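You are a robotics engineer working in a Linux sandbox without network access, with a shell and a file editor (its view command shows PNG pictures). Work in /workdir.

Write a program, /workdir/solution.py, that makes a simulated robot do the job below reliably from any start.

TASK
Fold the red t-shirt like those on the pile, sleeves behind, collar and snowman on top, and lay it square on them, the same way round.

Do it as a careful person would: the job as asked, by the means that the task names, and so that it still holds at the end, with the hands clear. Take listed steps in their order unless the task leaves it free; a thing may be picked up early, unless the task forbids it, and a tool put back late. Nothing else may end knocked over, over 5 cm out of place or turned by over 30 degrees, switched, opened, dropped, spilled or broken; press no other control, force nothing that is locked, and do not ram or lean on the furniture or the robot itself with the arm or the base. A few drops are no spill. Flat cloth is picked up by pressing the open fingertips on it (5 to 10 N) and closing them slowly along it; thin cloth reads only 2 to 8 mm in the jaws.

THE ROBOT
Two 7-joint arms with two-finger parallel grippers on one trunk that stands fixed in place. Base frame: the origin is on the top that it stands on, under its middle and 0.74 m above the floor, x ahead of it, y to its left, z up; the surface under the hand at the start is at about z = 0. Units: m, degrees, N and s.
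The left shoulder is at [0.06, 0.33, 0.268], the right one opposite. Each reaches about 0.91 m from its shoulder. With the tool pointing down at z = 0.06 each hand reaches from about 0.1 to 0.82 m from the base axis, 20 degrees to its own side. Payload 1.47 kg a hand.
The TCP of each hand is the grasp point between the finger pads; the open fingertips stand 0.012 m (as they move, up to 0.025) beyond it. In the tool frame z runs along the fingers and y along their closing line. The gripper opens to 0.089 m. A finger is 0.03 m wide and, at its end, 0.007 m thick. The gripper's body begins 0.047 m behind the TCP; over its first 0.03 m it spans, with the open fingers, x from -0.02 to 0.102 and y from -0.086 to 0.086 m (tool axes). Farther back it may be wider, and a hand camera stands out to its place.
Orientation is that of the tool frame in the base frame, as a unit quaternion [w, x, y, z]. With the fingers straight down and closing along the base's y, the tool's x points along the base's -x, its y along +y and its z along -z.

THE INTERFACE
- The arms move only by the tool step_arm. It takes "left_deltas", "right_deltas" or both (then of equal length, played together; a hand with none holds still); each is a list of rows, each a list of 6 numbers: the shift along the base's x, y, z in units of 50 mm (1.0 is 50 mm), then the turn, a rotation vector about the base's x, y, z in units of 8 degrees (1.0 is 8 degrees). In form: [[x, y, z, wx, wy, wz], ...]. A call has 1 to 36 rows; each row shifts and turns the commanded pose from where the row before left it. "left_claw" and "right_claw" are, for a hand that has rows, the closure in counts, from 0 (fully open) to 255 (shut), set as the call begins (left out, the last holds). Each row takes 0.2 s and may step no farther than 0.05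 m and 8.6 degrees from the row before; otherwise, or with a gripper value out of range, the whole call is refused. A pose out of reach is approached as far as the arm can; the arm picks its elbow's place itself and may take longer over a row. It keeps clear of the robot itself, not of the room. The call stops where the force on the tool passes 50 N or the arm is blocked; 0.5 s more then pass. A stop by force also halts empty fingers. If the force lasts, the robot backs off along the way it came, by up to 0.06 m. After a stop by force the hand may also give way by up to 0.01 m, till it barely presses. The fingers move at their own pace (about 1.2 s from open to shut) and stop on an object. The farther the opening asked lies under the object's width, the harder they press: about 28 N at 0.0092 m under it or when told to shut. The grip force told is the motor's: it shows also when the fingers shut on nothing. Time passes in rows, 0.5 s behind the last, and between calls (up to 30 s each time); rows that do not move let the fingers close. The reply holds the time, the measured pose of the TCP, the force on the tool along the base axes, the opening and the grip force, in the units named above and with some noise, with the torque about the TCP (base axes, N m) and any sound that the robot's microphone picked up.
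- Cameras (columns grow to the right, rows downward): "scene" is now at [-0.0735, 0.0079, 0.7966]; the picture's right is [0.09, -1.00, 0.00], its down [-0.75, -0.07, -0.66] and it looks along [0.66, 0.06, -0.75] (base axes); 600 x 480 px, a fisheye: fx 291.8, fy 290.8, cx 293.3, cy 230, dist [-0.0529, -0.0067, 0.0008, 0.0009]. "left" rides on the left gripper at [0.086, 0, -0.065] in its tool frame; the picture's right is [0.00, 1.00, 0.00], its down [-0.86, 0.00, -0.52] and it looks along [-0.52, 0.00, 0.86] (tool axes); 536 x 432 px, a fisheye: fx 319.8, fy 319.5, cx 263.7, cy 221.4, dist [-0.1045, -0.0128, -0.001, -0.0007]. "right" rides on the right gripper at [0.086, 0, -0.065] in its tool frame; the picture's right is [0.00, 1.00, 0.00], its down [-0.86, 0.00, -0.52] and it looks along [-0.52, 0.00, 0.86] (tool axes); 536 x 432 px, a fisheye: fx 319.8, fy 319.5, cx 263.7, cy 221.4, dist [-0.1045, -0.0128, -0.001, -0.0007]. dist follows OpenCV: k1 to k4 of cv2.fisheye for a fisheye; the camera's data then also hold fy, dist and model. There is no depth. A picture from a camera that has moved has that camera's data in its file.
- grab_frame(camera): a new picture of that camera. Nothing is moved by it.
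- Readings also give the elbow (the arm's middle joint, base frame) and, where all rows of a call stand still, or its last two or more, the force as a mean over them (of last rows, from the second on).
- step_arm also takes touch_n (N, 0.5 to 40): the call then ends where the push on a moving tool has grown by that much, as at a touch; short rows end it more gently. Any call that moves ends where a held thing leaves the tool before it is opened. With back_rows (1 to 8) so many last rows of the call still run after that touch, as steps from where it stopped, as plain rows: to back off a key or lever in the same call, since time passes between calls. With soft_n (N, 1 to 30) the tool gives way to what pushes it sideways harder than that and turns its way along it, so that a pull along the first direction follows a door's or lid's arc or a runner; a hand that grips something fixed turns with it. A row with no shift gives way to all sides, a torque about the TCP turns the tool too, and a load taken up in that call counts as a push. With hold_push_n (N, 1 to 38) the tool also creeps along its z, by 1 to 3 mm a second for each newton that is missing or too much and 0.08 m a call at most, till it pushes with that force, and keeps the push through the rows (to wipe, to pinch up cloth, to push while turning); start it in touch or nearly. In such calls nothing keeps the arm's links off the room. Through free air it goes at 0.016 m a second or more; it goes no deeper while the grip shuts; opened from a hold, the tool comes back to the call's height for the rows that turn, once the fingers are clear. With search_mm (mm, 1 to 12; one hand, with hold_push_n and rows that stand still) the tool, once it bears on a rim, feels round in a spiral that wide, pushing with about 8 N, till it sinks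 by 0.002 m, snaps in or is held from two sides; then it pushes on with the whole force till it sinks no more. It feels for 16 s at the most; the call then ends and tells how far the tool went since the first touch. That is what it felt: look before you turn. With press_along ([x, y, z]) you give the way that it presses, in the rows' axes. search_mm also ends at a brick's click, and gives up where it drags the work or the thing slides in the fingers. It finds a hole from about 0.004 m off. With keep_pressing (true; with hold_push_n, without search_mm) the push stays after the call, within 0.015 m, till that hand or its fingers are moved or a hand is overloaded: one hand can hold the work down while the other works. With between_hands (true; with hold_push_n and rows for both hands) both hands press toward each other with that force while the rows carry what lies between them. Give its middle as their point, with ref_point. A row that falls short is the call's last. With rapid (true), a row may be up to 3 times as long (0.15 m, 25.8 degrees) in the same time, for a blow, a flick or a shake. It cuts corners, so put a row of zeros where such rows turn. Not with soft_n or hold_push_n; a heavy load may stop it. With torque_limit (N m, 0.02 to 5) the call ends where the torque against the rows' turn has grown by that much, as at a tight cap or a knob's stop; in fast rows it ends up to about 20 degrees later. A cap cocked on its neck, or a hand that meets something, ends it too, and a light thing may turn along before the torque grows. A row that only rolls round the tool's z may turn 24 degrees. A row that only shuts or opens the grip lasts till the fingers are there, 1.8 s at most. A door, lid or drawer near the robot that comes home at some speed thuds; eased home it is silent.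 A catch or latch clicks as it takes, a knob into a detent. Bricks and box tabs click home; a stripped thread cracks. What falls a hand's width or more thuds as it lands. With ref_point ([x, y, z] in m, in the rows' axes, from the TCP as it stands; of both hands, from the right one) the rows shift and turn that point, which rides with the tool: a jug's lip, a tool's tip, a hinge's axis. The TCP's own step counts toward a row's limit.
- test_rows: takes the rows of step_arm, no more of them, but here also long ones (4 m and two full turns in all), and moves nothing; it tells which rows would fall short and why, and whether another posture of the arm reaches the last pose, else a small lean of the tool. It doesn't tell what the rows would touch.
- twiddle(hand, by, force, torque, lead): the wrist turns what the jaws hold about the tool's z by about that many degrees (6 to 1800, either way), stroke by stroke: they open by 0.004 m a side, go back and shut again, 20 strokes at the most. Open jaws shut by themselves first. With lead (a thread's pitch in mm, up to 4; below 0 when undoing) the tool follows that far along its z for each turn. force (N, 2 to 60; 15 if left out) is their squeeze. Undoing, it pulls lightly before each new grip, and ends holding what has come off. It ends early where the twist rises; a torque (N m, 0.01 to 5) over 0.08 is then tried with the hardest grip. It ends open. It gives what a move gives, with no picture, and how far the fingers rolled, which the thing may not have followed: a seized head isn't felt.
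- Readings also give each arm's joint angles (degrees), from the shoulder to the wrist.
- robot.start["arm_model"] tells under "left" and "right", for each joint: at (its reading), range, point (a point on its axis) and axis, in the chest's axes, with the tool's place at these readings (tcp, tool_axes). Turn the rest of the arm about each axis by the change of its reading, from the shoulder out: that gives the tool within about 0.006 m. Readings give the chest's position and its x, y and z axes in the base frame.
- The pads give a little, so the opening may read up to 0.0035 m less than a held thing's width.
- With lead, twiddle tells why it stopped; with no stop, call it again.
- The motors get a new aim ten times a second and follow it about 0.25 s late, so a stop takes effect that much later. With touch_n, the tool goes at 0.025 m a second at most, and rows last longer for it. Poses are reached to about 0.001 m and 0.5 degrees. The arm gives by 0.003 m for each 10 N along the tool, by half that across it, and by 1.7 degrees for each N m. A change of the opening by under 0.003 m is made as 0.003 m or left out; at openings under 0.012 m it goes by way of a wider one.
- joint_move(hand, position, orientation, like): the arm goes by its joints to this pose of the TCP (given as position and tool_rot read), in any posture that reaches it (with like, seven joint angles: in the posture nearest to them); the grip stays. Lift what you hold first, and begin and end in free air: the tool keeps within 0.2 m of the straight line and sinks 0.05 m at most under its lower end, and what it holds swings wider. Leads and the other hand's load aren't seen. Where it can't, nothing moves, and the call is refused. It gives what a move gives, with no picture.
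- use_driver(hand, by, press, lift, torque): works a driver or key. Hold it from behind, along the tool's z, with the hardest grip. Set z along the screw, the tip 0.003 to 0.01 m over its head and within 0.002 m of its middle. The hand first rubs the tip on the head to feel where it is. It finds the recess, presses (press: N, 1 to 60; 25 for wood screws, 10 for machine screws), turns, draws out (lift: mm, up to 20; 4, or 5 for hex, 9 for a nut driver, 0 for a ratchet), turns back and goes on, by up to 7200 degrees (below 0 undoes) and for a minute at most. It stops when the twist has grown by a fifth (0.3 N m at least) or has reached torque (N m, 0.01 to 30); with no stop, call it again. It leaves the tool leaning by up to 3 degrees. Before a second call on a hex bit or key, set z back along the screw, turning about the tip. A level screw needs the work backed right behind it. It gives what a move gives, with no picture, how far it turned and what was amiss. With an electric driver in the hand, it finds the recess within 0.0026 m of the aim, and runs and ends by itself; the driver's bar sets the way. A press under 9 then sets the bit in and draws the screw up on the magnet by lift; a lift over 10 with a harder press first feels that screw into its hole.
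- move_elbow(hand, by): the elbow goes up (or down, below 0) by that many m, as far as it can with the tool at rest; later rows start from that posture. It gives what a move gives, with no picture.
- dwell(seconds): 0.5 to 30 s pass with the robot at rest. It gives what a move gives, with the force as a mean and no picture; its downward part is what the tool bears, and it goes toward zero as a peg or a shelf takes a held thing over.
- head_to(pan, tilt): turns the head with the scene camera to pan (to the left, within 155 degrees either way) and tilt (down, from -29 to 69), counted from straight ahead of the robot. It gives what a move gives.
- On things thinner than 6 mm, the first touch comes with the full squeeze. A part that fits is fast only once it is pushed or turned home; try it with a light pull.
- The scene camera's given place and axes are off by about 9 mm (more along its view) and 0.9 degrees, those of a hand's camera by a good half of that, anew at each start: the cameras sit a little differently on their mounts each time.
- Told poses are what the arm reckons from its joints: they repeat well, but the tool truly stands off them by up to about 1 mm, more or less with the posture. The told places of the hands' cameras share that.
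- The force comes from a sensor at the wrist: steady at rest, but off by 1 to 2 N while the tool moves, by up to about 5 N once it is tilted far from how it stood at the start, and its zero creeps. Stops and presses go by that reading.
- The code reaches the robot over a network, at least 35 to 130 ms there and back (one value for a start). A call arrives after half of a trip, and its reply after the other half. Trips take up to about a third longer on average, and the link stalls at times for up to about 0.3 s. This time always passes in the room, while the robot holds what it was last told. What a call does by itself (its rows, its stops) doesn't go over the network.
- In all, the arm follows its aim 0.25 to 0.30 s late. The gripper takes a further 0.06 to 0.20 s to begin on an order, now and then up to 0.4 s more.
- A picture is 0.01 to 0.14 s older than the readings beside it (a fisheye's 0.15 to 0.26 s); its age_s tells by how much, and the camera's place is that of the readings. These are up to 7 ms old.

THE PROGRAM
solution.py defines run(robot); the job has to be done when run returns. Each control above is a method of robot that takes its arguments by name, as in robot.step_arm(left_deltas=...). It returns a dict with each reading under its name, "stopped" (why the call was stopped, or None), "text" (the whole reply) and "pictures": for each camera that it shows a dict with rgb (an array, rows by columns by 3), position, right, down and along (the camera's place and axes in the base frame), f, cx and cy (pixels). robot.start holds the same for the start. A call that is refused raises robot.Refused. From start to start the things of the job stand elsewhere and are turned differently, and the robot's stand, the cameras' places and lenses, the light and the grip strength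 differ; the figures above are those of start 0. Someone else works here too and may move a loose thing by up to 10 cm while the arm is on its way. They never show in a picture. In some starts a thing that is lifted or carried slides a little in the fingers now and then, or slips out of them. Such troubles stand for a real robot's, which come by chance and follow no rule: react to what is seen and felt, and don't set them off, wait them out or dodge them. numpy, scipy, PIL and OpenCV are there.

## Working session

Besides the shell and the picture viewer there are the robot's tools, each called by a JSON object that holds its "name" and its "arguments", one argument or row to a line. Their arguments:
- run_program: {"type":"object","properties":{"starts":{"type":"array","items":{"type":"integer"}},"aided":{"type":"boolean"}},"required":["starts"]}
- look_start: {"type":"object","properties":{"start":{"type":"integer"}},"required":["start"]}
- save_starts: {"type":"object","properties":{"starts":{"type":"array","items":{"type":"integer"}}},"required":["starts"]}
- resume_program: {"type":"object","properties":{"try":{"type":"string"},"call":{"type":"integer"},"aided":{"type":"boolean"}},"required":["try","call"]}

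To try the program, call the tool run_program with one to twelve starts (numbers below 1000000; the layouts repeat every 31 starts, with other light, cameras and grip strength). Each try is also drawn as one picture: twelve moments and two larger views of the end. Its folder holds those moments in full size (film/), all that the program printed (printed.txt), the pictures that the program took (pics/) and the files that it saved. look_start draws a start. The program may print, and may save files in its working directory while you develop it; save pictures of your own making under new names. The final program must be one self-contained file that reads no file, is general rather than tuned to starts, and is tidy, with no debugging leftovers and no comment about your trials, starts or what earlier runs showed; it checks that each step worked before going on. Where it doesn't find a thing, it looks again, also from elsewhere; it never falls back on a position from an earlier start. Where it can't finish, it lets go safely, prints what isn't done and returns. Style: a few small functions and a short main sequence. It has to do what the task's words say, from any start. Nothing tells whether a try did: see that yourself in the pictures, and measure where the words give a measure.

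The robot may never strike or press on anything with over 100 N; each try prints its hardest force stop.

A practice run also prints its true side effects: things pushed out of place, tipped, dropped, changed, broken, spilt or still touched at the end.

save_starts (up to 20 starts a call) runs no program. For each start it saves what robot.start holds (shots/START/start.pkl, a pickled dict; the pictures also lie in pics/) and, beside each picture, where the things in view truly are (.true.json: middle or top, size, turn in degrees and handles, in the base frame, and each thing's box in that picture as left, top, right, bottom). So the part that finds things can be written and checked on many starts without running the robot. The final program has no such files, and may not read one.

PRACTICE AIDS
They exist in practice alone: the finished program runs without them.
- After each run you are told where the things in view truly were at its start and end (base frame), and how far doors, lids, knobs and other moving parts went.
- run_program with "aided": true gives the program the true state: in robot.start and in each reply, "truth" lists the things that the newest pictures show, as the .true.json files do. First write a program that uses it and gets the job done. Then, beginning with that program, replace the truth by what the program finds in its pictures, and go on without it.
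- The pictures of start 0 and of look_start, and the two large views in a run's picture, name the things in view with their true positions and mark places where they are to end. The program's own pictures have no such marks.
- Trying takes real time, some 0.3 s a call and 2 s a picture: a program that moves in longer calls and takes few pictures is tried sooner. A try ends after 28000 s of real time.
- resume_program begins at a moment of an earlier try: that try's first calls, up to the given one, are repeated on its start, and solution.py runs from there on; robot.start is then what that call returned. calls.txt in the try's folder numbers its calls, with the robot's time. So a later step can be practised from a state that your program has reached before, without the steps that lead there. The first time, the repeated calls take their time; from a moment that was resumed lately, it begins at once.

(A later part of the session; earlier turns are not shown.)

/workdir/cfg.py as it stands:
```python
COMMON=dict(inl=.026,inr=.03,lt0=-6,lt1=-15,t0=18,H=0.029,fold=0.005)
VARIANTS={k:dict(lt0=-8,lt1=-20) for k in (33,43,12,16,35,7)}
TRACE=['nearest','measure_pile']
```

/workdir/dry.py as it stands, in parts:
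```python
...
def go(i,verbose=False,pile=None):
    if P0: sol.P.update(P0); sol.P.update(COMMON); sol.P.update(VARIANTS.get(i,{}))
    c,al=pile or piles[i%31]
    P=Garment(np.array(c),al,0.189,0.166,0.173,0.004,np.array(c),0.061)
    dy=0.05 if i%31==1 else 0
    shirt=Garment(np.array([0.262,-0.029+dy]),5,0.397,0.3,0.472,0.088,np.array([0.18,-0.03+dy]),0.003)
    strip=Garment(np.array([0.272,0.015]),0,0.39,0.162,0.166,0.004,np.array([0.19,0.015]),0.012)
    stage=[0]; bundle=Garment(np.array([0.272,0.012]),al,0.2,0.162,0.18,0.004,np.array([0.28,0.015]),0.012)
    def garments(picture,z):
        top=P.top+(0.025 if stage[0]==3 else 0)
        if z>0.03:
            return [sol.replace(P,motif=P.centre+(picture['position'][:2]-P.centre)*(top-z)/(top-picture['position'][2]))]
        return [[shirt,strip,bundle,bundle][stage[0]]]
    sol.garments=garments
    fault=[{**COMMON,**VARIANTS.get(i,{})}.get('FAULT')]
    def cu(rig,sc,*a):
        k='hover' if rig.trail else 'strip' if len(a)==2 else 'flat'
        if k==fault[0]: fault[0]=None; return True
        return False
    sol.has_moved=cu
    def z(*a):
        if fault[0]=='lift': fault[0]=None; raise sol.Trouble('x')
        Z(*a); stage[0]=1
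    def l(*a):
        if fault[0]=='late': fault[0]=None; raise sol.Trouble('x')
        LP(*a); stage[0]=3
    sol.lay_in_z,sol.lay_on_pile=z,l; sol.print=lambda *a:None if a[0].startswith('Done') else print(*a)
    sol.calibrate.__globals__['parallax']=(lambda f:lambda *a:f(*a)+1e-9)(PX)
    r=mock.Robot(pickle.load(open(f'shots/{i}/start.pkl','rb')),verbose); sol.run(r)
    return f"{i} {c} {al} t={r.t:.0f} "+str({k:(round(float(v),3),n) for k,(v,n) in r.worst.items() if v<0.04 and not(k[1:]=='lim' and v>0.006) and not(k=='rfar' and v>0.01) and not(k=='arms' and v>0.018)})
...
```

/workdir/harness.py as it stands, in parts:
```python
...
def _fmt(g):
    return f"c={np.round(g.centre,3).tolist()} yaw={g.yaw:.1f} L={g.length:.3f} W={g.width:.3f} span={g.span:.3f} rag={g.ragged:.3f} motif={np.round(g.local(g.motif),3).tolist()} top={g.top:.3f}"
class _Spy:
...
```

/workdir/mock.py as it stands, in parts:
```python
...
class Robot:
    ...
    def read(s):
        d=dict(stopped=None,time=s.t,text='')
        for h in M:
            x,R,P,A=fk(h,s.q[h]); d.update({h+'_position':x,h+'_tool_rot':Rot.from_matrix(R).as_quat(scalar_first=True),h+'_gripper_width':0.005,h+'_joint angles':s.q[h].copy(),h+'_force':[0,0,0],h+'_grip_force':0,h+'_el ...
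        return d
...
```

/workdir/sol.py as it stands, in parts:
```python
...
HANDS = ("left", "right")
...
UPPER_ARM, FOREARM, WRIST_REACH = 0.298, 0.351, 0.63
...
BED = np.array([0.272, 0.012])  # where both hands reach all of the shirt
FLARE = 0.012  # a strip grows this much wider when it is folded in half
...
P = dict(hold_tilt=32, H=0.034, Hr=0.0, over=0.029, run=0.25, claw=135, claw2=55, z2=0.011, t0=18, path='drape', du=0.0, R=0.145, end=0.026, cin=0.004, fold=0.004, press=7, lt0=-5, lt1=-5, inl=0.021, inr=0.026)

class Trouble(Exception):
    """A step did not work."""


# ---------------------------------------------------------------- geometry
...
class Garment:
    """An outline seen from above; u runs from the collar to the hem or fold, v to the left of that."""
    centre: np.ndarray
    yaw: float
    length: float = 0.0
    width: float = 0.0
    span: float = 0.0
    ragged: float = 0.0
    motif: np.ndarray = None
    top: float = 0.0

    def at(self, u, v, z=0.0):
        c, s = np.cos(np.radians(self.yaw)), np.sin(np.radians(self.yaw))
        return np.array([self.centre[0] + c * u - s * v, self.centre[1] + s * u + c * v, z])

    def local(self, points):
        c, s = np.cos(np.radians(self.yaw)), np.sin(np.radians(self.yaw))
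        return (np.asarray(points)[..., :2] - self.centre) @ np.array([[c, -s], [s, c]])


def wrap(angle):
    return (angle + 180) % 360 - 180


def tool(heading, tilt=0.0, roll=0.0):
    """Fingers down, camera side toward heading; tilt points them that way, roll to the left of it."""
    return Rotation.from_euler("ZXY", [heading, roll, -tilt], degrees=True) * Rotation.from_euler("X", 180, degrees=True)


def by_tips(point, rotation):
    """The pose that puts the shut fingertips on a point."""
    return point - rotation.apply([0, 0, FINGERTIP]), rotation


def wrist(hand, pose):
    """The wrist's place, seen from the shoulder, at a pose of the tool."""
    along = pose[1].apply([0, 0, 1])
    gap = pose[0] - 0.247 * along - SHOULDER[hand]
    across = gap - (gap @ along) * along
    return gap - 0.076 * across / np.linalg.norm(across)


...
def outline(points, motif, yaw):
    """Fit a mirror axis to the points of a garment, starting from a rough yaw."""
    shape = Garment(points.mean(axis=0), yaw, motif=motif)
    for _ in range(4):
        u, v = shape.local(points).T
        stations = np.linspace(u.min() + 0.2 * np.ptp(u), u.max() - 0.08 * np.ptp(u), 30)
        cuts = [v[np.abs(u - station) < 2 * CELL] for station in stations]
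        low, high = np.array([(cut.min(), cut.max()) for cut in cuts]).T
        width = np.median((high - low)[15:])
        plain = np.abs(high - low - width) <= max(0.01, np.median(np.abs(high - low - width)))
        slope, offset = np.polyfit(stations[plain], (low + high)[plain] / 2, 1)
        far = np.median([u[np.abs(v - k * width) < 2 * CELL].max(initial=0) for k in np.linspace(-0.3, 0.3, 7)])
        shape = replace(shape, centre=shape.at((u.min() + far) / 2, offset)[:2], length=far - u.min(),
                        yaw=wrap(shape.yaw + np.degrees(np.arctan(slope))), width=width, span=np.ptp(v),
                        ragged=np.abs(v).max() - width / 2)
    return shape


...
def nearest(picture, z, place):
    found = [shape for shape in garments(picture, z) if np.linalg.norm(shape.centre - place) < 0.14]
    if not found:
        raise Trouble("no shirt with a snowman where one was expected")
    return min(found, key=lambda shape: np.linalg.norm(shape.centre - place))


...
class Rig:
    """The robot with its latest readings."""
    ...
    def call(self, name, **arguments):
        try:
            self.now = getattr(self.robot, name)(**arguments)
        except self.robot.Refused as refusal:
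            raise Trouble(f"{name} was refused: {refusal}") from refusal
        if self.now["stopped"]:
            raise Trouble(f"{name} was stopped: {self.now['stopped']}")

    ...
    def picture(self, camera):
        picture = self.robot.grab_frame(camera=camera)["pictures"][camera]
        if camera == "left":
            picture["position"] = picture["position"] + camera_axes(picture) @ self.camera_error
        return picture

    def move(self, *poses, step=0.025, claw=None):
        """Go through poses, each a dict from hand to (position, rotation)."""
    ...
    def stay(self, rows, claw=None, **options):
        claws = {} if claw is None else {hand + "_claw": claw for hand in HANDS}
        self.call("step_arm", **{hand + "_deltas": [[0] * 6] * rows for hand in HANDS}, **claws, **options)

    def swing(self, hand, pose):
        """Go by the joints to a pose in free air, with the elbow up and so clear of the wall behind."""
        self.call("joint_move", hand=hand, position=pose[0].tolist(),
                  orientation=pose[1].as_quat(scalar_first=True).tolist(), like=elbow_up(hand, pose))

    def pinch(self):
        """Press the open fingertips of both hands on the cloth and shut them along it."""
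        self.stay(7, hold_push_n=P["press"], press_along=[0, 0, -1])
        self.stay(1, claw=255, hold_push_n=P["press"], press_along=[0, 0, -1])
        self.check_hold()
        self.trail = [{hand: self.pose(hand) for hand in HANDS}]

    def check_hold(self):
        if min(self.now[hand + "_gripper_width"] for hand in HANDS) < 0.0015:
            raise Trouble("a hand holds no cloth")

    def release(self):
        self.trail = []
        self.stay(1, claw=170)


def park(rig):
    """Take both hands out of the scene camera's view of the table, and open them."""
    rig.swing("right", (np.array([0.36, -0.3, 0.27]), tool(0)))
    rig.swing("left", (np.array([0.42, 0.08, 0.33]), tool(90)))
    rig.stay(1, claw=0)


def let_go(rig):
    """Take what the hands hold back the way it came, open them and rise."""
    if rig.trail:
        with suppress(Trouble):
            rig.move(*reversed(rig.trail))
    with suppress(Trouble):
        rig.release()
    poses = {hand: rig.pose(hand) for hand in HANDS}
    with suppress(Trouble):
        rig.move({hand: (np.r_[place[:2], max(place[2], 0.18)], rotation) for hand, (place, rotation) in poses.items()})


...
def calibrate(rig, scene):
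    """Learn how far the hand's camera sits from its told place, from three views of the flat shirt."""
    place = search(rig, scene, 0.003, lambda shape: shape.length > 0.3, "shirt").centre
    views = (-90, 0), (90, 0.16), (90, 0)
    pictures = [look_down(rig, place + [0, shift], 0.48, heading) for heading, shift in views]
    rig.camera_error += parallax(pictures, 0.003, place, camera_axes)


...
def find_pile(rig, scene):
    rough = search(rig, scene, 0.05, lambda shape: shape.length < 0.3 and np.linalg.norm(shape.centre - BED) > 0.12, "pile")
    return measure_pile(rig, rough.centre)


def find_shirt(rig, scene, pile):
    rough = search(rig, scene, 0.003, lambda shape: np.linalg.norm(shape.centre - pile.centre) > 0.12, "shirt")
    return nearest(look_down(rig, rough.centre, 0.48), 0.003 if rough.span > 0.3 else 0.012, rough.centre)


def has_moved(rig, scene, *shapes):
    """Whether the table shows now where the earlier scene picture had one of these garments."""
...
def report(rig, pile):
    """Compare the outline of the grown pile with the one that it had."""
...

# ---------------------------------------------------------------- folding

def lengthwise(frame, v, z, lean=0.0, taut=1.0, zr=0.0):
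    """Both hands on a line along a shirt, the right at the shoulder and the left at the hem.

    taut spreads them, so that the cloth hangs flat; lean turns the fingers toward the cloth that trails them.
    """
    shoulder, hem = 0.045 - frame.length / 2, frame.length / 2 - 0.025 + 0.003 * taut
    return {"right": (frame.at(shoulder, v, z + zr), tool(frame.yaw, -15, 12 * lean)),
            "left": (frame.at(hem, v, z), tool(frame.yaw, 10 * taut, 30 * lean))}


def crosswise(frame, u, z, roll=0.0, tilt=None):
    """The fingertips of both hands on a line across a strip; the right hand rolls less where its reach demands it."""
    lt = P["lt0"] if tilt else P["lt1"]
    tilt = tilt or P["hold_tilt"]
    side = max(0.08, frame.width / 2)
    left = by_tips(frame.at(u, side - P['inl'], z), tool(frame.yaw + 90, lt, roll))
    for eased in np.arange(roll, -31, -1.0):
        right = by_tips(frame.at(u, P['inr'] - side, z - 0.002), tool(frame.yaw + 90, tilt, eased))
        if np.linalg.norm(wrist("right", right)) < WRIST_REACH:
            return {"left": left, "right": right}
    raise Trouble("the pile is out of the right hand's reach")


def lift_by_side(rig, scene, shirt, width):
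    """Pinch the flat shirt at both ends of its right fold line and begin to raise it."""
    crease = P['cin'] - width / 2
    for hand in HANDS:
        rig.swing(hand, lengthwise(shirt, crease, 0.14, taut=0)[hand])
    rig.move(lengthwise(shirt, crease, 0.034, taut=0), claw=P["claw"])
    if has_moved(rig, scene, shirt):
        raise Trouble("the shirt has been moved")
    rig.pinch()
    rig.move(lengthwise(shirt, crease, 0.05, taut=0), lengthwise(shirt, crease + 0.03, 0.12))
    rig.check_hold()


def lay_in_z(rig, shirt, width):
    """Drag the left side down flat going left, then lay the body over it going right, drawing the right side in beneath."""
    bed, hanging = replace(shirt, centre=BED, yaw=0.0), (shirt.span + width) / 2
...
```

{"name": "run_program", "arguments": {
  "starts": [33,35,39,37,43,32,7,12,1,16,24,9],
  "aided": true
}}

```text
start 33: the program ran to its end; ended at 132 s after 82 calls; force stops 0; side effects: none; picture: runs/046_start33/film.png
truly, at the start (base frame, m): red t-shirt middle [0.255, -0.03, 0.002], its own corners (two of the hem, then the upper outer ends) [[0.473, -0.163, 0.002], [0.446, 0.137, 0.003], [0.134, 0.19, 0.003], [0.174, -0.269, 0.003]], the middle of its top edge [0.076, -0.046, 0.002], 100% lying open; folded red t-shirt middle [0.281, 0.327, 0.051], turned 79.0 degrees; folded red t-shirt middle [0.284, 0.334, 0.03], turned 80.0 degrees; yarn peg middle [0.253, -0.52, 0.065], turned 90.0 degrees; folded red t-shirt middle [0.278, 0.329, 0.01], turned 78.0 degrees; yarn peg middle [0.253, -0.575, 0.065], turned 90.0 degrees; yarn peg middle [0.197, -0.52, 0.065], turned 90.0 degrees; swift arm middle [0.37, -0.63, 0.008], turned 90.0 degrees; yarn peg middle [0.197, -0.575, 0.065],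 turned 90.0 degrees
truly, at the end (base frame, m): red t-shirt middle [0.292, 0.329, 0.073], its own corners (two of the hem, then the upper outer ends) [[0.182, 0.281, 0.068], [0.219, 0.383, 0.072], [0.242, 0.346, 0.066], [0.269, 0.385, 0.081]], the middle of its top edge [0.19, 0.339, 0.063], 29% lying open; folded red t-shirt middle [0.281, 0.327, 0.051], turned 79.0 degrees; yarn peg middle [0.253, -0.52, 0.065], turned 90.0 degrees; folded red t-shirt middle [0.284, 0.334, 0.03], turned 80.0 degrees; yarn peg middle [0.197, -0.52, 0.065], turned 90.0 degrees; folded red t-shirt middle [0.278, 0.329, 0.01], turned 78.0 degrees; yarn peg middle [0.253, -0.575, 0.065], turned 90.0 degrees; yarn peg middle [0.197, -0.575, 0.065], turned 90.0 degrees; peg block middle [0.225, -0.59, 0.015], turned 90.0 degrees; swift arm middle [0.37, -0.63, 0.008], turned 90.0 degrees
Done: the shirt lies folded on the pile.

start 35: the program ran to its end; ended at 140 s after 82 calls; force stops 0; side effects: none; picture: runs/046_start35/film.png
truly, at the start (base frame, m): red t-shirt middle [0.255, -0.03, 0.002], its own corners (two of the hem, then the upper outer ends) [[0.473, -0.163, 0.002], [0.446, 0.137, 0.003], [0.134, 0.19, 0.003], [0.174, -0.269, 0.003]], the middle of its top edge [0.076, -0.046, 0.002], 100% lying open; folded red t-shirt middle [0.309, 0.38, 0.051], turned 96.0 degrees; folded red t-shirt middle [0.309, 0.384, 0.03], turned 97.0 degrees; folded red t-shirt middle [0.304, 0.377, 0.01], turned 94.0 degrees; yarn peg middle [0.253, -0.52, 0.065], turned 90.0 degrees
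truly, at the end (base frame, m): red t-shirt middle [0.319, 0.385, 0.073], its own corners (two of the hem, then the upper outer ends) [[0.213, 0.344, 0.074], [0.219, 0.395, 0.076], [0.316, 0.324, 0.073], [0.292, 0.445, 0.086]], the middle of its top edge [0.225, 0.367, 0.075], 26% lying open; folded red t-shirt middle [0.31, 0.38, 0.051], turned 96.0 degrees; yarn peg middle [0.253, -0.52, 0.065], turned 90.0 degrees; folded red t-shirt middle [0.31, 0.384, 0.03], turned 97.0 degrees; yarn peg middle [0.197, -0.52, 0.065], turned 90.0 degrees; folded red t-shirt middle [0.305, 0.377, 0.01], turned 94.0 degrees; yarn peg middle [0.253, -0.575, 0.065], turned 90.0 degrees; yarn peg middle [0.197, -0.575, 0.065], turned 90.0 degrees; peg block middle [0.225, -0.59, 0.015], turned 90.0 degrees; swift arm middle [0.37, -0.63, 0.008], turned 90.0 degrees
Done: the shirt lies folded on the pile.

start 39: the program ran to its end; ended at 136 s after 82 calls; force stops 0; side effects: none; picture: runs/046_start39/film.png
truly, at the start (base frame, m): red t-shirt middle [0.255, -0.03, 0.002], its own corners (two of the hem, then the upper outer ends) [[0.473, -0.163, 0.002], [0.446, 0.137, 0.003], [0.134, 0.19, 0.003], [0.174, -0.269, 0.003]], the middle of its top edge [0.076, -0.046, 0.002], 100% lying open; folded red t-shirt middle [0.293, 0.384, 0.051], turned 88.0 degrees; folded red t-shirt middle [0.293, 0.391, 0.03], turned 89.0 degrees; folded red t-shirt middle [0.288, 0.385, 0.01], turned 87.0 degrees; yarn peg middle [0.253, -0.52, 0.065], turned 90.0 degrees; yarn peg middle [0.197, -0.52, 0.065], turned 90.0 degrees
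truly, at the end (base frame, m): red t-shirt middle [0.301, 0.393, 0.073], its own corners (two of the hem, then the upper outer ends) [[0.195, 0.356, 0.075], [0.198, 0.442, 0.069], [0.261, 0.369, 0.066], [0.276, 0.448, 0.079]], the middle of its top edge [0.207, 0.401, 0.072], 27% lying open; folded red t-shirt middle [0.293, 0.384, 0.051], turned 88.0 degrees; yarn peg middle [0.253, -0.52, 0.065], turned 90.0 degrees; folded red t-shirt middle [0.293, 0.391, 0.03], turned 89.0 degrees; yarn peg middle [0.197, -0.52, 0.065], turned 90.0 degrees; folded red t-shirt middle [0.288, 0.385, 0.01], turned 87.0 degrees; yarn peg middle [0.253, -0.575, 0.065], turned 90.0 degrees; yarn peg middle [0.197, -0.575, 0.065], turned 90.0 degrees; peg block middle [0.225, -0.59, 0.015], turned 90.0 degrees; swift arm middle [0.37, -0.63, 0.008], turned 90.0 degrees
Done: the shirt lies folded on the pile.

start 37: the program ran to its end; ended at 132 s after 82 calls; force stops 0; side effects: none; picture: runs/046_start37/film.png
truly, at the start (base frame, m): red t-shirt middle [0.255, -0.03, 0.002], its own corners (two of the hem, then the upper outer ends) [[0.473, -0.163, 0.002], [0.446, 0.137, 0.003], [0.134, 0.19, 0.003], [0.174, -0.269, 0.003]], the middle of its top edge [0.076, -0.046, 0.002], 100% lying open; folded red t-shirt middle [0.364, 0.334, 0.051], turned 88.0 degrees; folded red t-shirt middle [0.365, 0.341, 0.03], turned 89.0 degrees; folded red t-shirt middle [0.36, 0.335, 0.01], turned 86.0 degrees; yarn peg middle [0.253, -0.52, 0.065], turned 90.0 degrees
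truly, at the end (base frame, m): red t-shirt middle [0.376, 0.338, 0.073], its own corners (two of the hem, then the upper outer ends) [[0.274, 0.309, 0.07], [0.286, 0.367, 0.078], [0.341, 0.299, 0.07], [0.355, 0.399, 0.078]], the middle of its top edge [0.279, 0.34, 0.077], 26% lying open; folded red t-shirt middle [0.364, 0.334, 0.051], turned 88.0 degrees; yarn peg middle [0.253, -0.52, 0.065], turned 90.0 degrees; folded red t-shirt middle [0.365, 0.341, 0.03], turned 89.0 degrees; yarn peg middle [0.197, -0.52, 0.065], turned 90.0 degrees; folded red t-shirt middle [0.36, 0.335, 0.01], turned 86.0 degrees; yarn peg middle [0.253, -0.575, 0.065], turned 90.0 degrees; yarn peg middle [0.197, -0.575, 0.065], turned 90.0 degrees; peg block middle [0.225, -0.59, 0.015], turned 90.0 degrees; swift arm middle [0.37, -0.63, 0.008], turned 90.0 degrees
Done: the shirt lies folded on the pile.

start 43: the program ran to its end; ended at 132 s after 82 calls; force stops 0; side effects: none; picture: runs/046_start43/film.png
truly, at the start (base frame, m): red t-shirt middle [0.255, -0.03, 0.002], its own corners (two of the hem, then the upper outer ends) [[0.473, -0.163, 0.002], [0.446, 0.137, 0.003], [0.134, 0.19, 0.003], [0.174, -0.269, 0.003]], the middle of its top edge [0.076, -0.046, 0.002], 100% lying open; folded red t-shirt middle [0.369, 0.286, 0.051], turned 94.0 degrees; folded red t-shirt middle [0.369, 0.289, 0.03], turned 95.0 degrees; folded red t-shirt middle [0.364, 0.285, 0.01], turned 93.0 degrees; yarn peg middle [0.253, -0.52, 0.065], turned 90.0 degrees; yarn peg middle [0.197, -0.52, 0.065], turned 90.0 degrees; yarn peg middle [0.253, -0.575, 0.065], turned 90.0 degrees
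truly, at the end (base frame, m): red t-shirt middle [0.376, 0.293, 0.074], its own corners (two of the hem, then the upper outer ends) [[0.283, 0.255, 0.07], [0.285, 0.314, 0.07], [0.327, 0.273, 0.068], [0.341, 0.347, 0.085]], the middle of its top edge [0.276, 0.284, 0.069], 27% lying open; folded red t-shirt middle [0.369, 0.286, 0.051], turned 94.0 degrees; yarn peg middle [0.253, -0.52, 0.065], turned 90.0 degrees; folded red t-shirt middle [0.369, 0.289, 0.03], turned 95.0 degrees; yarn peg middle [0.197, -0.52, 0.065], turned 90.0 degrees; folded red t-shirt middle [0.364, 0.285, 0.01], turned 93.0 degrees; yarn peg middle [0.253, -0.575, 0.065], turned 90.0 degrees; yarn peg middle [0.197, -0.575, 0.065], turned 90.0 degrees; peg block middle [0.225, -0.59, 0.015], turned 90.0 degrees; swift arm middle [0.37, -0.63, 0.008], turned 90.0 degrees
Done: the shirt lies folded on the pile.

start 32: the program ran to its end; ended at 131 s after 82 calls; force stops 0; side effects: none; picture: runs/046_start32/film.png
truly, at the start (base frame, m): red t-shirt middle [0.255, 0.02, 0.002], its own corners (two of the hem, then the upper outer ends) [[0.473, -0.113, 0.002], [0.446, 0.187, 0.003], [0.134, 0.24, 0.003], [0.174, -0.219, 0.003]], the middle of its top edge [0.076, 0.004, 0.002], 100% lying open; folded red t-shirt middle [0.25, 0.424, 0.051], turned 70.0 degrees; folded red t-shirt middle [0.256, 0.431, 0.03], turned 71.0 degrees; folded red t-shirt middle [0.25, 0.427, 0.01], turned 68.0 degrees; yarn peg middle [0.253, -0.47, 0.065], turned 90.0 degrees; yarn peg middle [0.197, -0.47, 0.065], turned 90.0 degrees
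truly, at the end (base frame, m): red t-shirt middle [0.26, 0.43, 0.073], its own corners (two of the hem, then the upper outer ends) [[0.155, 0.429, 0.068], [0.186, 0.486, 0.074], [0.211, 0.421, 0.067], [0.221, 0.479, 0.075]], the middle of its top edge [0.172, 0.472, 0.073], 28% lying open; yarn peg middle [0.253, -0.47, 0.065], turned 90.0 degrees; folded red t-shirt middle [0.25, 0.424, 0.051], turned 70.0 degrees; yarn peg middle [0.197, -0.47, 0.065], turned 90.0 degrees; yarn peg middle [0.253, -0.525, 0.065], turned 90.0 degrees; folded red t-shirt middle [0.256, 0.431, 0.03], turned 71.0 degrees; yarn peg middle [0.197, -0.525, 0.065], turned 90.0 degrees; folded red t-shirt middle [0.25, 0.427, 0.01], turned 68.0 degrees; peg block middle [0.225, -0.54, 0.015], turned 90.0 degrees; swift arm middle [0.37, -0.58, 0.008], turned 90.0 degrees
Done: the shirt lies folded on the pile.

start 7: the program ran to its end; ended at 139 s after 82 calls; force stops 0; side effects: none; picture: runs/046_start7/film.png
truly, at the start (base frame, m): red t-shirt middle [0.255, -0.03, 0.002], its own corners (two of the hem, then the upper outer ends) [[0.473, -0.163, 0.002], [0.446, 0.137, 0.003], [0.134, 0.19, 0.003], [0.174, -0.269, 0.003]], the middle of its top edge [0.076, -0.046, 0.002], 100% lying open; folded red t-shirt middle [0.322, 0.289, 0.051], turned 83.0 degrees; folded red t-shirt middle [0.325, 0.296, 0.03], turned 84.0 degrees; folded red t-shirt middle [0.319, 0.29, 0.01], turned 81.0 degrees; yarn peg middle [0.253, -0.52, 0.065], turned 90.0 degrees; yarn peg middle [0.197, -0.52, 0.065], turned 90.0 degrees
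truly, at the end (base frame, m): red t-shirt middle [0.331, 0.295, 0.075], its own corners (two of the hem, then the upper outer ends) [[0.234, 0.265, 0.069], [0.251, 0.33, 0.07], [0.281, 0.314, 0.067], [0.307, 0.35, 0.081]], the middle of its top edge [0.232, 0.31, 0.065], 27% lying open; folded red t-shirt middle [0.322, 0.289, 0.051], turned 83.0 degrees; yarn peg middle [0.253, -0.52, 0.065], turned 90.0 degrees; folded red t-shirt middle [0.325, 0.296, 0.03], turned 84.0 degrees; yarn peg middle [0.197, -0.52, 0.065], turned 90.0 degrees; folded red t-shirt middle [0.319, 0.29, 0.01], turned 81.0 degrees; yarn peg middle [0.253, -0.575, 0.065], turned 90.0 degrees; yarn peg middle [0.197, -0.575, 0.065], turned 90.0 degrees; peg block middle [0.225, -0.59, 0.015], turned 90.0 degrees; swift arm middle [0.37, -0.63, 0.008], turned 90.0 degrees
Done: the shirt lies folded on the pile.

start 12: the program ran to its end; ended at 128 s after 82 calls; force stops 0; side effects: none; picture: runs/046_start12/film.png
truly, at the start (base frame, m): red t-shirt middle [0.255, -0.03, 0.002], its own corners (two of the hem, then the upper outer ends) [[0.473, -0.163, 0.002], [0.446, 0.137, 0.003], [0.134, 0.19, 0.003], [0.174, -0.269, 0.003]], the middle of its top edge [0.076, -0.046, 0.002], 100% lying open; folded red t-shirt middle [0.369, 0.286, 0.051], turned 94.0 degrees; folded red t-shirt middle [0.369, 0.289, 0.03], turned 95.0 degrees; folded red t-shirt middle [0.364, 0.285, 0.01], turned 93.0 degrees; yarn peg middle [0.253, -0.52, 0.065], turned 90.0 degrees; yarn peg middle [0.197, -0.52, 0.065], turned 90.0 degrees; yarn peg middle [0.253, -0.575, 0.065], turned 90.0 degrees
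truly, at the end (base frame, m): red t-shirt middle [0.375, 0.292, 0.074], its own corners (two of the hem, then the upper outer ends) [[0.28, 0.251, 0.063], [0.289, 0.31, 0.073], [0.325, 0.303, 0.068], [0.342, 0.341, 0.075]], the middle of its top edge [0.279, 0.289, 0.066], 27% lying open; folded red t-shirt middle [0.369, 0.286, 0.051], turned 94.0 degrees; yarn peg middle [0.253, -0.52, 0.065], turned 90.0 degrees; folded red t-shirt middle [0.369, 0.289, 0.03], turned 95.0 degrees; yarn peg middle [0.197, -0.52, 0.065], turned 90.0 degrees; folded red t-shirt middle [0.364, 0.284, 0.01], turned 93.0 degrees; yarn peg middle [0.253, -0.575, 0.065], turned 90.0 degrees; yarn peg middle [0.197, -0.575, 0.065], turned 90.0 degrees; peg block middle [0.225, -0.59, 0.015], turned 90.0 degrees; swift arm middle [0.37, -0.63, 0.008], turned 90.0 degrees
Done: the shirt lies folded on the pile.

start 1: the program ran to its end; ended at 137 s after 82 calls; force stops 0; side effects: none; picture: runs/046_start1/film.png
truly, at the start (base frame, m): red t-shirt middle [0.255, 0.02, 0.002], its own corners (two of the hem, then the upper outer ends) [[0.473, -0.113, 0.002], [0.446, 0.187, 0.003], [0.134, 0.24, 0.003], [0.174, -0.219, 0.003]], the middle of its top edge [0.076, 0.004, 0.002], 100% lying open; folded red t-shirt middle [0.25, 0.424, 0.051], turned 70.0 degrees; folded red t-shirt middle [0.256, 0.431, 0.03], turned 71.0 degrees; folded red t-shirt middle [0.25, 0.427, 0.01], turned 68.0 degrees
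truly, at the end (base frame, m): red t-shirt middle [0.261, 0.428, 0.075], its own corners (two of the hem, then the upper outer ends) [[0.149, 0.435, 0.071], [0.19, 0.472, 0.081], [0.216, 0.461, 0.073], [0.261, 0.489, 0.084]], the middle of its top edge [0.168, 0.459, 0.076], 27% lying open; yarn peg middle [0.253, -0.47, 0.065], turned 90.0 degrees; folded red t-shirt middle [0.25, 0.424, 0.051], turned 70.0 degrees; yarn peg middle [0.197, -0.47, 0.065], turned 90.0 degrees; yarn peg middle [0.253, -0.525, 0.065], turned 90.0 degrees; folded red t-shirt middle [0.256, 0.431, 0.03], turned 71.0 degrees; yarn peg middle [0.197, -0.525, 0.065], turned 90.0 degrees; folded red t-shirt middle [0.25, 0.427, 0.01], turned 68.0 degrees; peg block middle [0.225, -0.54, 0.015], turned 90.0 degrees; swift arm middle [0.37, -0.58, 0.008], turned 90.0 degrees
Done: the shirt lies folded on the pile.

start 16: the program ran to its end; ended at 133 s after 82 calls; force stops 0; side effects: none; picture: runs/046_start16/film.png
truly, at the start (base frame, m): red t-shirt middle [0.255, -0.03, 0.002], its own corners (two of the hem, then the upper outer ends) [[0.473, -0.163, 0.002], [0.446, 0.137, 0.003], [0.134, 0.19, 0.003], [0.174, -0.269, 0.003]], the middle of its top edge [0.076, -0.046, 0.002], 100% lying open; folded red t-shirt middle [0.276, 0.336, 0.051], turned 121.0 degrees; folded red t-shirt middle [0.275, 0.346, 0.03], turned 122.0 degrees; folded red t-shirt middle [0.274, 0.337, 0.01], turned 120.0 degrees; yarn peg middle [0.253, -0.52, 0.065], turned 90.0 degrees; yarn peg middle [0.197, -0.52, 0.065], turned 90.0 degrees; yarn peg middle [0.253, -0.575, 0.065], turned 90.0 degrees
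truly, at the end (base frame, m): red t-shirt middle [0.285, 0.343, 0.075], its own corners (two of the hem, then the upper outer ends) [[0.227, 0.248, 0.067], [0.194, 0.326, 0.07], [0.223, 0.346, 0.07], [0.235, 0.376, 0.089]], the middle of its top edge [0.208, 0.282, 0.065], 27% lying open; folded red t-shirt middle [0.276, 0.336, 0.051], turned 121.0 degrees; yarn peg middle [0.253, -0.52, 0.065], turned 90.0 degrees; folded red t-shirt middle [0.275, 0.346, 0.03], turned 122.0 degrees; yarn peg middle [0.197, -0.52, 0.065], turned 90.0 degrees; folded red t-shirt middle [0.274, 0.337, 0.01], turned 120.0 degrees; yarn peg middle [0.253, -0.575, 0.065], turned 90.0 degrees; yarn peg middle [0.197, -0.575, 0.065], turned 90.0 degrees; peg block middle [0.225, -0.59, 0.015], turned 90.0 degrees; swift arm middle [0.37, -0.63, 0.008], turned 90.0 degrees
Done: the shirt lies folded on the pile.

start 24: the program ran to its end; ended at 135 s after 82 calls; force stops 0; side effects: none; picture: runs/046_start24/film.png
truly, at the start (base frame, m): red t-shirt middle [0.255, -0.03, 0.002], its own corners (two of the hem, then the upper outer ends) [[0.473, -0.163, 0.002], [0.446, 0.137, 0.003], [0.134, 0.19, 0.003], [0.174, -0.269, 0.003]], the middle of its top edge [0.076, -0.046, 0.002], 100% lying open; folded red t-shirt middle [0.272, 0.386, 0.051], turned 115.0 degrees; folded red t-shirt middle [0.272, 0.392, 0.03], turned 116.0 degrees; folded red t-shirt middle [0.269, 0.383, 0.01], turned 114.0 degrees; yarn peg middle [0.253, -0.52, 0.065], turned 90.0 degrees; yarn peg middle [0.197, -0.52, 0.065], turned 90.0 degrees; yarn peg middle [0.253, -0.575, 0.065], turned 90.0 degrees; yarn peg middle [0.197, -0.575, 0.065], turned 90.0 degrees
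truly, at the end (base frame, m): red t-shirt middle [0.279, 0.391, 0.073], its own corners (two of the hem, then the upper outer ends) [[0.21, 0.322, 0.067], [0.195, 0.378, 0.071], [0.218, 0.373, 0.07], [0.22, 0.411, 0.084]], the middle of its top edge [0.194, 0.336, 0.064], 29% lying open; folded red t-shirt middle [0.273, 0.386, 0.051], turned 115.0 degrees; yarn peg middle [0.253, -0.52, 0.065], turned 90.0 degrees; folded red t-shirt middle [0.272, 0.392, 0.03], turned 116.0 degrees; yarn peg middle [0.197, -0.52, 0.065], turned 90.0 degrees; folded red t-shirt middle [0.269, 0.383, 0.01], turned 114.0 degrees; yarn peg middle [0.253, -0.575, 0.065], turned 90.0 degrees; yarn peg middle [0.197, -0.575, 0.065], turned 90.0 degrees; peg block middle [0.225, -0.59, 0.015], turned 90.0 degrees; swift arm middle [0.37, -0.63, 0.008], turned 90.0 degrees
Done: the shirt lies folded on the pile.

start 9: the program ran to its end; ended at 134 s after 82 calls; force stops 0; side effects: none; picture: runs/046_start9/film.png
truly, at the start (base frame, m): red t-shirt middle [0.255, -0.03, 0.002], its own corners (two of the hem, then the upper outer ends) [[0.473, -0.163, 0.002], [0.446, 0.137, 0.003], [0.134, 0.19, 0.003], [0.174, -0.269, 0.003]], the middle of its top edge [0.076, -0.046, 0.002], 100% lying open; folded red t-shirt middle [0.318, 0.307, 0.051], turned 115.0 degrees; folded red t-shirt middle [0.317, 0.313, 0.03], turned 116.0 degrees; folded red t-shirt middle [0.314, 0.304, 0.01], turned 113.0 degrees; yarn peg middle [0.253, -0.52, 0.065], turned 90.0 degrees; yarn peg middle [0.197, -0.52, 0.065], turned 90.0 degrees
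truly, at the end (base frame, m): red t-shirt middle [0.324, 0.316, 0.075], its own corners (two of the hem, then the upper outer ends) [[0.246, 0.246, 0.072], [0.243, 0.294, 0.08], [0.286, 0.29, 0.067], [0.269, 0.332, 0.089]], the middle of its top edge [0.238, 0.27, 0.078], 27% lying open; folded red t-shirt middle [0.318, 0.307, 0.051], turned 115.0 degrees; yarn peg middle [0.253, -0.52, 0.065], turned 90.0 degrees; folded red t-shirt middle [0.317, 0.313, 0.03], turned 116.0 degrees; yarn peg middle [0.197, -0.52, 0.065], turned 90.0 degrees; folded red t-shirt middle [0.314, 0.304, 0.01], turned 113.0 degrees; yarn peg middle [0.253, -0.575, 0.065], turned 90.0 degrees; yarn peg middle [0.197, -0.575, 0.065], turned 90.0 degrees; peg block middle [0.225, -0.59, 0.015], turned 90.0 degrees; swift arm middle [0.37, -0.63, 0.008], turned 90.0 degrees
Done: the shirt lies folded on the pile.
```

```bash
cd /workdir && python3 uv.py 046 && python3 pr.py 046
```

```text
046_1   L 85 86 88 88 91 R 73 70 71 72 72 | u -95 106 m 24 3 fill 0.90 | strip L 83 87 72 R 67 71 74
046_7   L 84 85 88 90 90 R 74 74 75 81 82 | u -102 102 m 14 4 fill 0.89 | strip L 81 82 76 R 74 75 79
046_9   L 85 87 89 92 93 R 76 76 84 88 88 | u -108 98 m 16 2 fill 0.87 | strip L 87 92 78 R 69 72 78
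046_12  L 82 82 85 88 92 R 82 84 83 85 85 | u -109 102 m 9 -1 fill 0.89 | strip L 88 89 79 R 72 76 78
046_16  L 84 81 83 83 81 R 75 79 82 85 89 | u -91 109 m 25 -5 fill 0.88 | strip L 91 89 73 R 76 74 72
046_24  L 84 82 84 87 89 R 75 78 86 90 92 | u -101 102 m 14 -4 fill 0.87 | strip L 84 91 82 R 70 71 72
046_32  L 92 92 98 103 103 R 71 72 76 81 84 | u -106 104 m 18 13 fill 0.86 | strip L 81 85 77 R 76 77 77
046_33  L 97 96 100 102 104 R 69 67 76 82 85 | u -103 100 m 13 6 fill 0.86 | strip L 99 93 79 R 68 70 74
046_35  L 88 84 86 86 84 R 73 71 73 75 74 | u -110 91 m 14 0 fill 0.91 | strip L 84 87 74 R 73 74 74
046_37  L 81 82 86 90 90 R 74 74 73 74 76 | u -101 100 m 21 -1 fill 0.88 | strip L 90 89 74 R 70 71 72
046_39  L 91 91 99 104 105 R 66 64 67 69 71 | u -105 98 m 18 14 fill 0.87 | strip L 93 85 70 R 66 71 78
046_43  L 86 89 98 101 101 R 74 72 72 74 74 | u -98 104 m 21 2 fill 0.88 | strip L 84 90 78 R 69 72 73
   mean L [87. 86. 90. 93. 94.] R [73. 73. 76. 80. 81.] flare sd [5.6 6.3]
```

View /workdir/tmp/e.png

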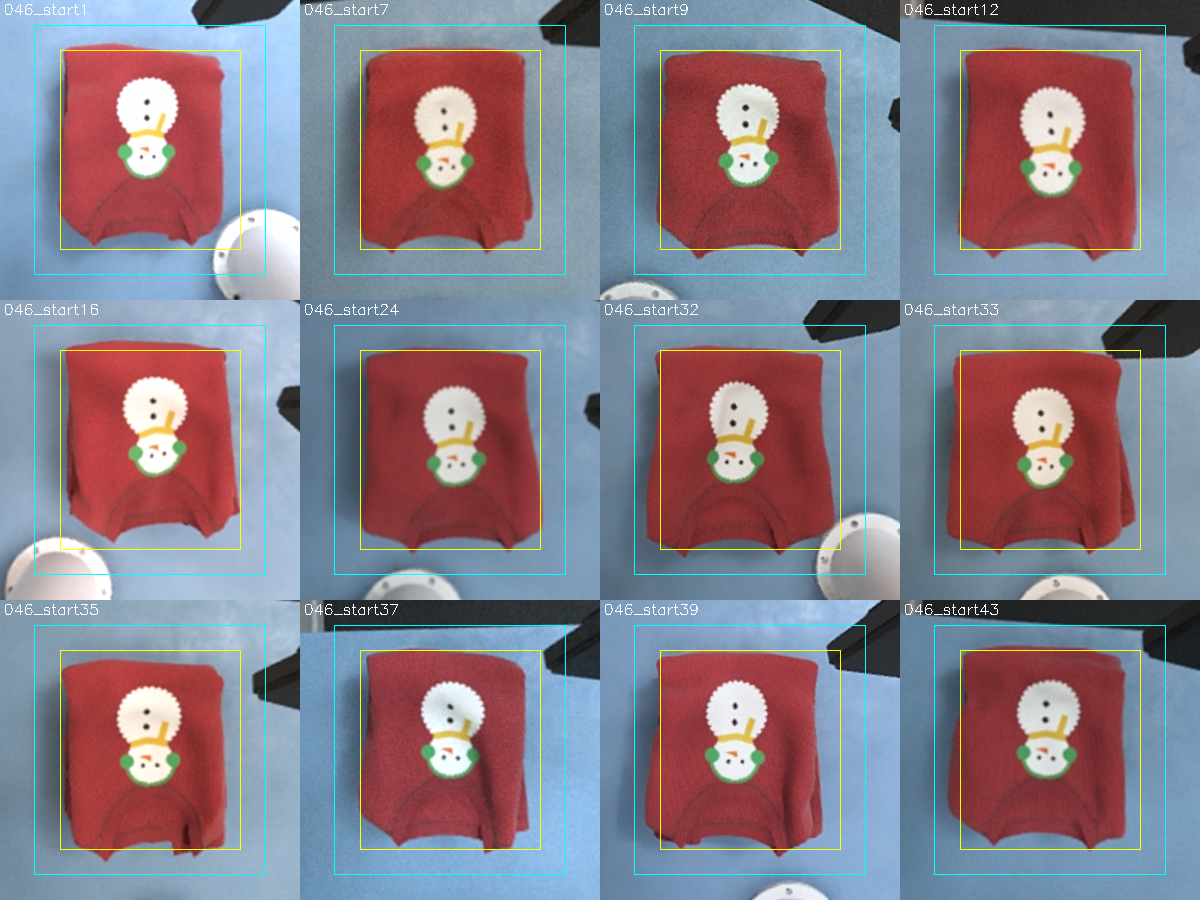

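```bash
cd /workdir && cp sol.py sol_v5.py && python3 - <<'EOF'
s=open('sol.py').read()
def rep(a,b):
    global s
    assert s.count(a)==1,(s.count(a),a)
    s=s.replace(a,b)
i=s.index("FLARE = "); j=s.index("\n\n\nclass Trouble")
s=s[:i]+'''FLARE = 0.007  # a strip grows this much wider when it is folded in half
PRESS = 7  # N, for pinching up flat cloth
PINCH_TILTS, CARRY_TILTS = (-8, 18), (-20, 32)  # of the left and the right hand, across a strip
ROUNDS = 6'''+s[j:]
rep('''        self.stay(7, hold_push_n=P["press"], press_along=[0, 0, -1])
        self.stay(1, claw=255, hold_push_n=P["press"], press_along=[0, 0, -1])''','''        self.stay(7, hold_push_n=PRESS, press_along=[0, 0, -1])
        self.stay(1, claw=255, hold_push_n=PRESS, press_along=[0, 0, -1])''')
rep('''    if rig.trail:
        with suppress(Trouble):
            rig.move(*reversed(rig.trail))
    with suppress(Trouble):
        rig.release()
''','''    for pose in rig.trail[::-1]:
        with suppress(Trouble):
            rig.move(pose)
    with suppress(Trouble):
        rig.release()
''')
i=s.index("# ---------------------------------------------------------------- folding")
s=s[:i]+'''# ---------------------------------------------------------------- folding

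def lengthwise(frame, v, z, lean=0, taut=1):
    """Both hands on a line along a shirt, the right at the shoulder and the left at the hem.

    taut spreads them, so that the cloth hangs flat; lean turns the fingers toward the cloth that trails them.
    """
    shoulder, hem = 0.045 - frame.length / 2, frame.length / 2 - 0.025 + 0.003 * taut
    return {"right": (frame.at(shoulder, v, z), tool(frame.yaw, -15, 12 * lean)),
            "left": (frame.at(hem, v, z), tool(frame.yaw, 10 * taut, 30 * lean))}


def crosswise(frame, u, z, roll=0.0, tilts=CARRY_TILTS):
    """The fingertips of both hands on a line across a strip; the right hand rolls less where its reach demands it."""
    side = max(0.08, frame.width / 2)
    left = by_tips(frame.at(u, side - 0.026, z), tool(frame.yaw + 90, tilts[0], roll))
    for eased in np.arange(roll, -31, -1.0):
        right = by_tips(frame.at(u, 0.03 - side, z - 0.002), tool(frame.yaw + 90, tilts[1], eased))
        if np.linalg.norm(wrist("right", right)) < WRIST_REACH:
            return {"left": left, "right": right}
    raise Trouble("the pile is out of the right hand's reach")


def lift_by_side(rig, scene, shirt, width):
    """Pinch the flat shirt at both ends of its right fold line and begin to raise it."""
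    crease = 0.004 - width / 2
    for hand in HANDS:
        rig.swing(hand, lengthwise(shirt, crease, 0.14, taut=0)[hand])
    rig.move(lengthwise(shirt, crease, 0.034, taut=0), claw=135)
    if has_moved(rig, scene, shirt):
        raise Trouble("the shirt has been moved")
    rig.pinch()
    rig.move(lengthwise(shirt, crease, 0.05, taut=0), lengthwise(shirt, crease + 0.03, 0.12))
    rig.check_hold()


def lay_in_z(rig, shirt, width):
    """Drag the left side down flat going left, then lay the body over it going right, drawing the right side in beneath."""
    bed, hanging = replace(shirt, centre=BED, yaw=0.0), (shirt.span + width) / 2
    end, upright = 0.01 - width / 2, width + 0.029
    turn = end + upright
    rig.move(lengthwise(bed, -0.04, 0.22), lengthwise(bed, turn - 0.25, hanging + 0.02))
    rig.check_hold()
    rig.move(lengthwise(bed, turn, upright), step=0.015)
    rig.move(lengthwise(bed, turn - 0.51 * width, 0.83 * width, lean=1), lengthwise(bed, turn - 0.82 * width, 0.075, lean=1),
             lengthwise(bed, end, 0.045, lean=1), step=0.015)
    rig.check_hold()
    rig.release()
    rig.move(lengthwise(bed, end - 0.015, 0.085, lean=1), lengthwise(bed, end, 0.16))


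def lift_by_middle(rig, scene, strip, pile):
    """Pinch the strip across its middle and begin to raise it; the growing tilt keeps its sides from swinging out."""
    fold = 0.005
    above, on, off = (crosswise(strip, fold, z, tilts=PINCH_TILTS) for z in (0.075, 0.011, 0.025))
    rig.swing("left", (strip.at(fold, 0.12, 0.16), tool(strip.yaw + 90, -5)))
    rig.swing("right", crosswise(strip, fold, 0.137, tilts=(0, 10))["right"])
    rig.move(above, on, claw=55)
    if has_moved(rig, scene, strip, pile):
        raise Trouble("the shirt or the pile has been moved")
    rig.pinch()
    rig.move(off, crosswise(strip, fold, 0.095), step=0.02)
    rig.check_hold()


def route(strip, pile):
    """The poses that take the hanging strip from above its place to above the pile's collar edge."""
    def station(share, u, roll):
        frame = replace(strip, centre=strip.centre + share * (pile.centre - strip.centre),
                        yaw=strip.yaw + share * wrap(pile.yaw - strip.yaw))
        return crosswise(frame, u, pile.top + strip.length / 2 + 0.005, roll)

    edge = 0.01 - pile.length / 2
    return [station(0, 0.008, 0), station(0.4, 0, 28), station(0.8, edge / 2, 55), station(1, edge, 55)]


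def carry(rig, scene, strip, pile):
    """Take the strip to the pile; if that has been moved meanwhile, go back, look and aim anew. Give the pile."""
    rig.move(*route(strip, pile))
    if has_moved(rig, scene, pile):
        rig.move(*reversed(route(strip, pile)))
        before, after = (nearest(picture, pile.top, pile.centre) for picture in (scene, rig.picture("scene")))
        pile = replace(pile, centre=pile.centre + after.motif - before.motif)
        rig.move(*route(strip, pile))
    rig.check_hold()
    return pile


def lay_on_pile(rig, strip, pile):
    """Lower the hanging ends at the pile's collar edge and drape the strip over it in an arc to the opposite edge."""
    goal = replace(pile, centre=pile.at(0, -0.004)[:2], width=strip.width)
    edge, end = -pile.length / 2, pile.length / 2 - 0.026
    with suppress(Trouble):  # beside the left shoulder the hands may have to stop a little short of the edge
        rig.move(*(crosswise(goal, edge - 0.0155, pile.top + z, 55) for z in (0.17, 0.14)), step=0.012)
    arc = [crosswise(goal, edge + 0.14 * np.sin(a), pile.top + 0.02 + 0.125 * np.cos(a), 55 - 20 * np.sin(a))
           for a in np.radians([10, 30, 50, 70])]
    rig.move(*arc, crosswise(goal, end, pile.top + 0.025, 35), step=0.012)
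    rig.check_hold()
    rig.release()
    rig.move(crosswise(goal, end + 0.02, pile.top + 0.065, 35), crosswise(goal, end + 0.005, pile.top + 0.125, 20), step=0.02)
    rig.move({"right": (np.array([0.35, -0.05, 0.25]), tool(90, 20))}, step=0.04)


def run(robot):
    """In each round, look at the shirt and the pile and take the step that the shirt's shape calls for."""
    rig = Rig(robot)
    for _ in range(ROUNDS):
        try:
            rig.call("head_to", pan=10, tilt=65)
            park(rig)
            scene = rig.picture("scene")
            if not rig.camera_error.any():
                calibrate(rig, scene)
            pile = find_pile(rig, scene)
            shirt = find_shirt(rig, scene, pile)
            if shirt.length > 1.8 * pile.length and shirt.span > 2.2 * pile.span:
                lift_by_side(rig, scene, shirt, pile.span - FLARE)
                lay_in_z(rig, shirt, pile.span - FLARE)
            elif shirt.length > 1.8 * pile.length and shirt.span < 1.3 * pile.span:
                lift_by_middle(rig, scene, shirt, pile)
                pile = carry(rig, scene, shirt, pile)
                lay_on_pile(rig, shirt, pile)
                park(rig)
                return report(rig, pile)
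            else:
                raise Trouble("the shirt lies neither flat nor as a straight strip")
        except Trouble as trouble:
            print("Trouble:", trouble)
            let_go(rig)
    with suppress(Trouble):
        park(rig)
    print("Not done: the shirt does not lie folded on the pile.")
'''
rep('''    ragged: float = 0.0
''','')
rep('''width=width, span=np.ptp(v),
                        ragged=np.abs(v).max() - width / 2)''','''width=width, span=np.ptp(v))''')
open('sol.py','w').write(s)
EOF
grep -n "P\[" sol.py; sed -i 's/ rag={g.ragged:.3f}//' harness.py
sed -i 's/0.189,0.166,0.173,0.004,/0.189,0.166,0.174,/; s/0.397,0.3,0.472,0.088,/0.397,0.3,0.472,/; s/0.39,0.162,0.166,0.004,/0.39,0.167,0.171,/; s/0.2,0.162,0.18,0.004,/0.2,0.162,0.18,/' dry.py
printf "COMMON={}\nVARIANTS={}\nTRACE=['nearest','measure_pile']\n" > cfg.py
time python3 dry.py
```

```text
0 [0.268, 0.35] -14.0 t=101 {'arms': (0.013, 51)}
1 [0.25, 0.424] -20.0 t=103 {'arms': (0.013, 51)}
2 [0.281, 0.327] -11.0 t=101 {'arms': (0.013, 51)}
3 [0.285, 0.364] 0.0 t=102 {'arms': (0.013, 51)}
4 [0.309, 0.38] 6.0 t=102 {'arms': (0.013, 51)}
5 [0.314, 0.307] -26.0 t=101 {'arms': (0.013, 51)}
6 [0.364, 0.334] -2.0 t=101 {'arms': (0.013, 51)}
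7 [0.322, 0.289] -7.0 t=101 {'arms': (0.013, 51)}
8 [0.293, 0.384] -2.0 t=102 {'arms': (0.013, 51)}
9 [0.318, 0.307] 25.0 t=101 {'arms': (0.013, 51)}
10 [0.337, 0.364] -24.0 t=102 {'arms': (0.013, 51)}
11 [0.315, 0.356] -1.0 t=102 {'arms': (0.013, 51)}
12 [0.369, 0.286] 4.0 t=101 {'arms': (0.013, 51)}
13 [0.322, 0.348] 6.0 t=101 {'arms': (0.013, 51)}
14 [0.354, 0.3] 13.0 t=101 {'arms': (0.013, 51)}
15 [0.285, 0.386] 8.0 t=102 {'lside': (0.039, 55), 'arms': (0.013, 51)}
16 [0.276, 0.336] 31.0 t=101 {'lwall': (0.023, 56), 'lside': (0.036, 59), 'arms': (0.013, 51)}
17 [0.307, 0.351] -17.0 t=101 {'arms': (0.013, 51)}
18 [0.348, 0.279] -10.0 t=101 {'arms': (0.013, 51)}
19 [0.343, 0.379] -3.0 t=102 {'arms': (0.013, 51)}
20 [0.28, 0.35] 22.0 t=102 {'arms': (0.013, 51)}
21 [0.336, 0.277] 1.0 t=101 {'arms': (0.013, 51)}
22 [0.322, 0.366] 0.0 t=102 {'arms': (0.013, 51)}
23 [0.357, 0.366] 7.0 t=102 {'arms': (0.013, 51)}
24 [0.272, 0.386] 25.0 t=102 {'lside': (0.008, 55), 'arms': (0.013, 51)}
25 [0.269, 0.375] 2.0 t=102 {'arms': (0.013, 51)}
26 [0.286, 0.363] -28.0 t=102 {'arms': (0.013, 51)}
27 [0.33, 0.325] 4.0 t=101 {'arms': (0.013, 51)}
28 [0.307, 0.342] 10.0 t=101 {'arms': (0.013, 51)}
29 [0.327, 0.375] 9.0 t=102 {'arms': (0.013, 51)}
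30 [0.365, 0.293] 2.0 t=101 {'arms': (0.013, 51)}
real	0m56.344s
user	0m54.837s
sys	0m0.158s
```

```bash
cd /workdir && cp sol.py solution.py && python3 -m pyflakes solution.py 2>/dev/null; wc -l solution.py; awk '{ if (length($0)>128) print FILENAME": "FNR": "length($0) }' solution.py
```

```text
462 solution.py
```

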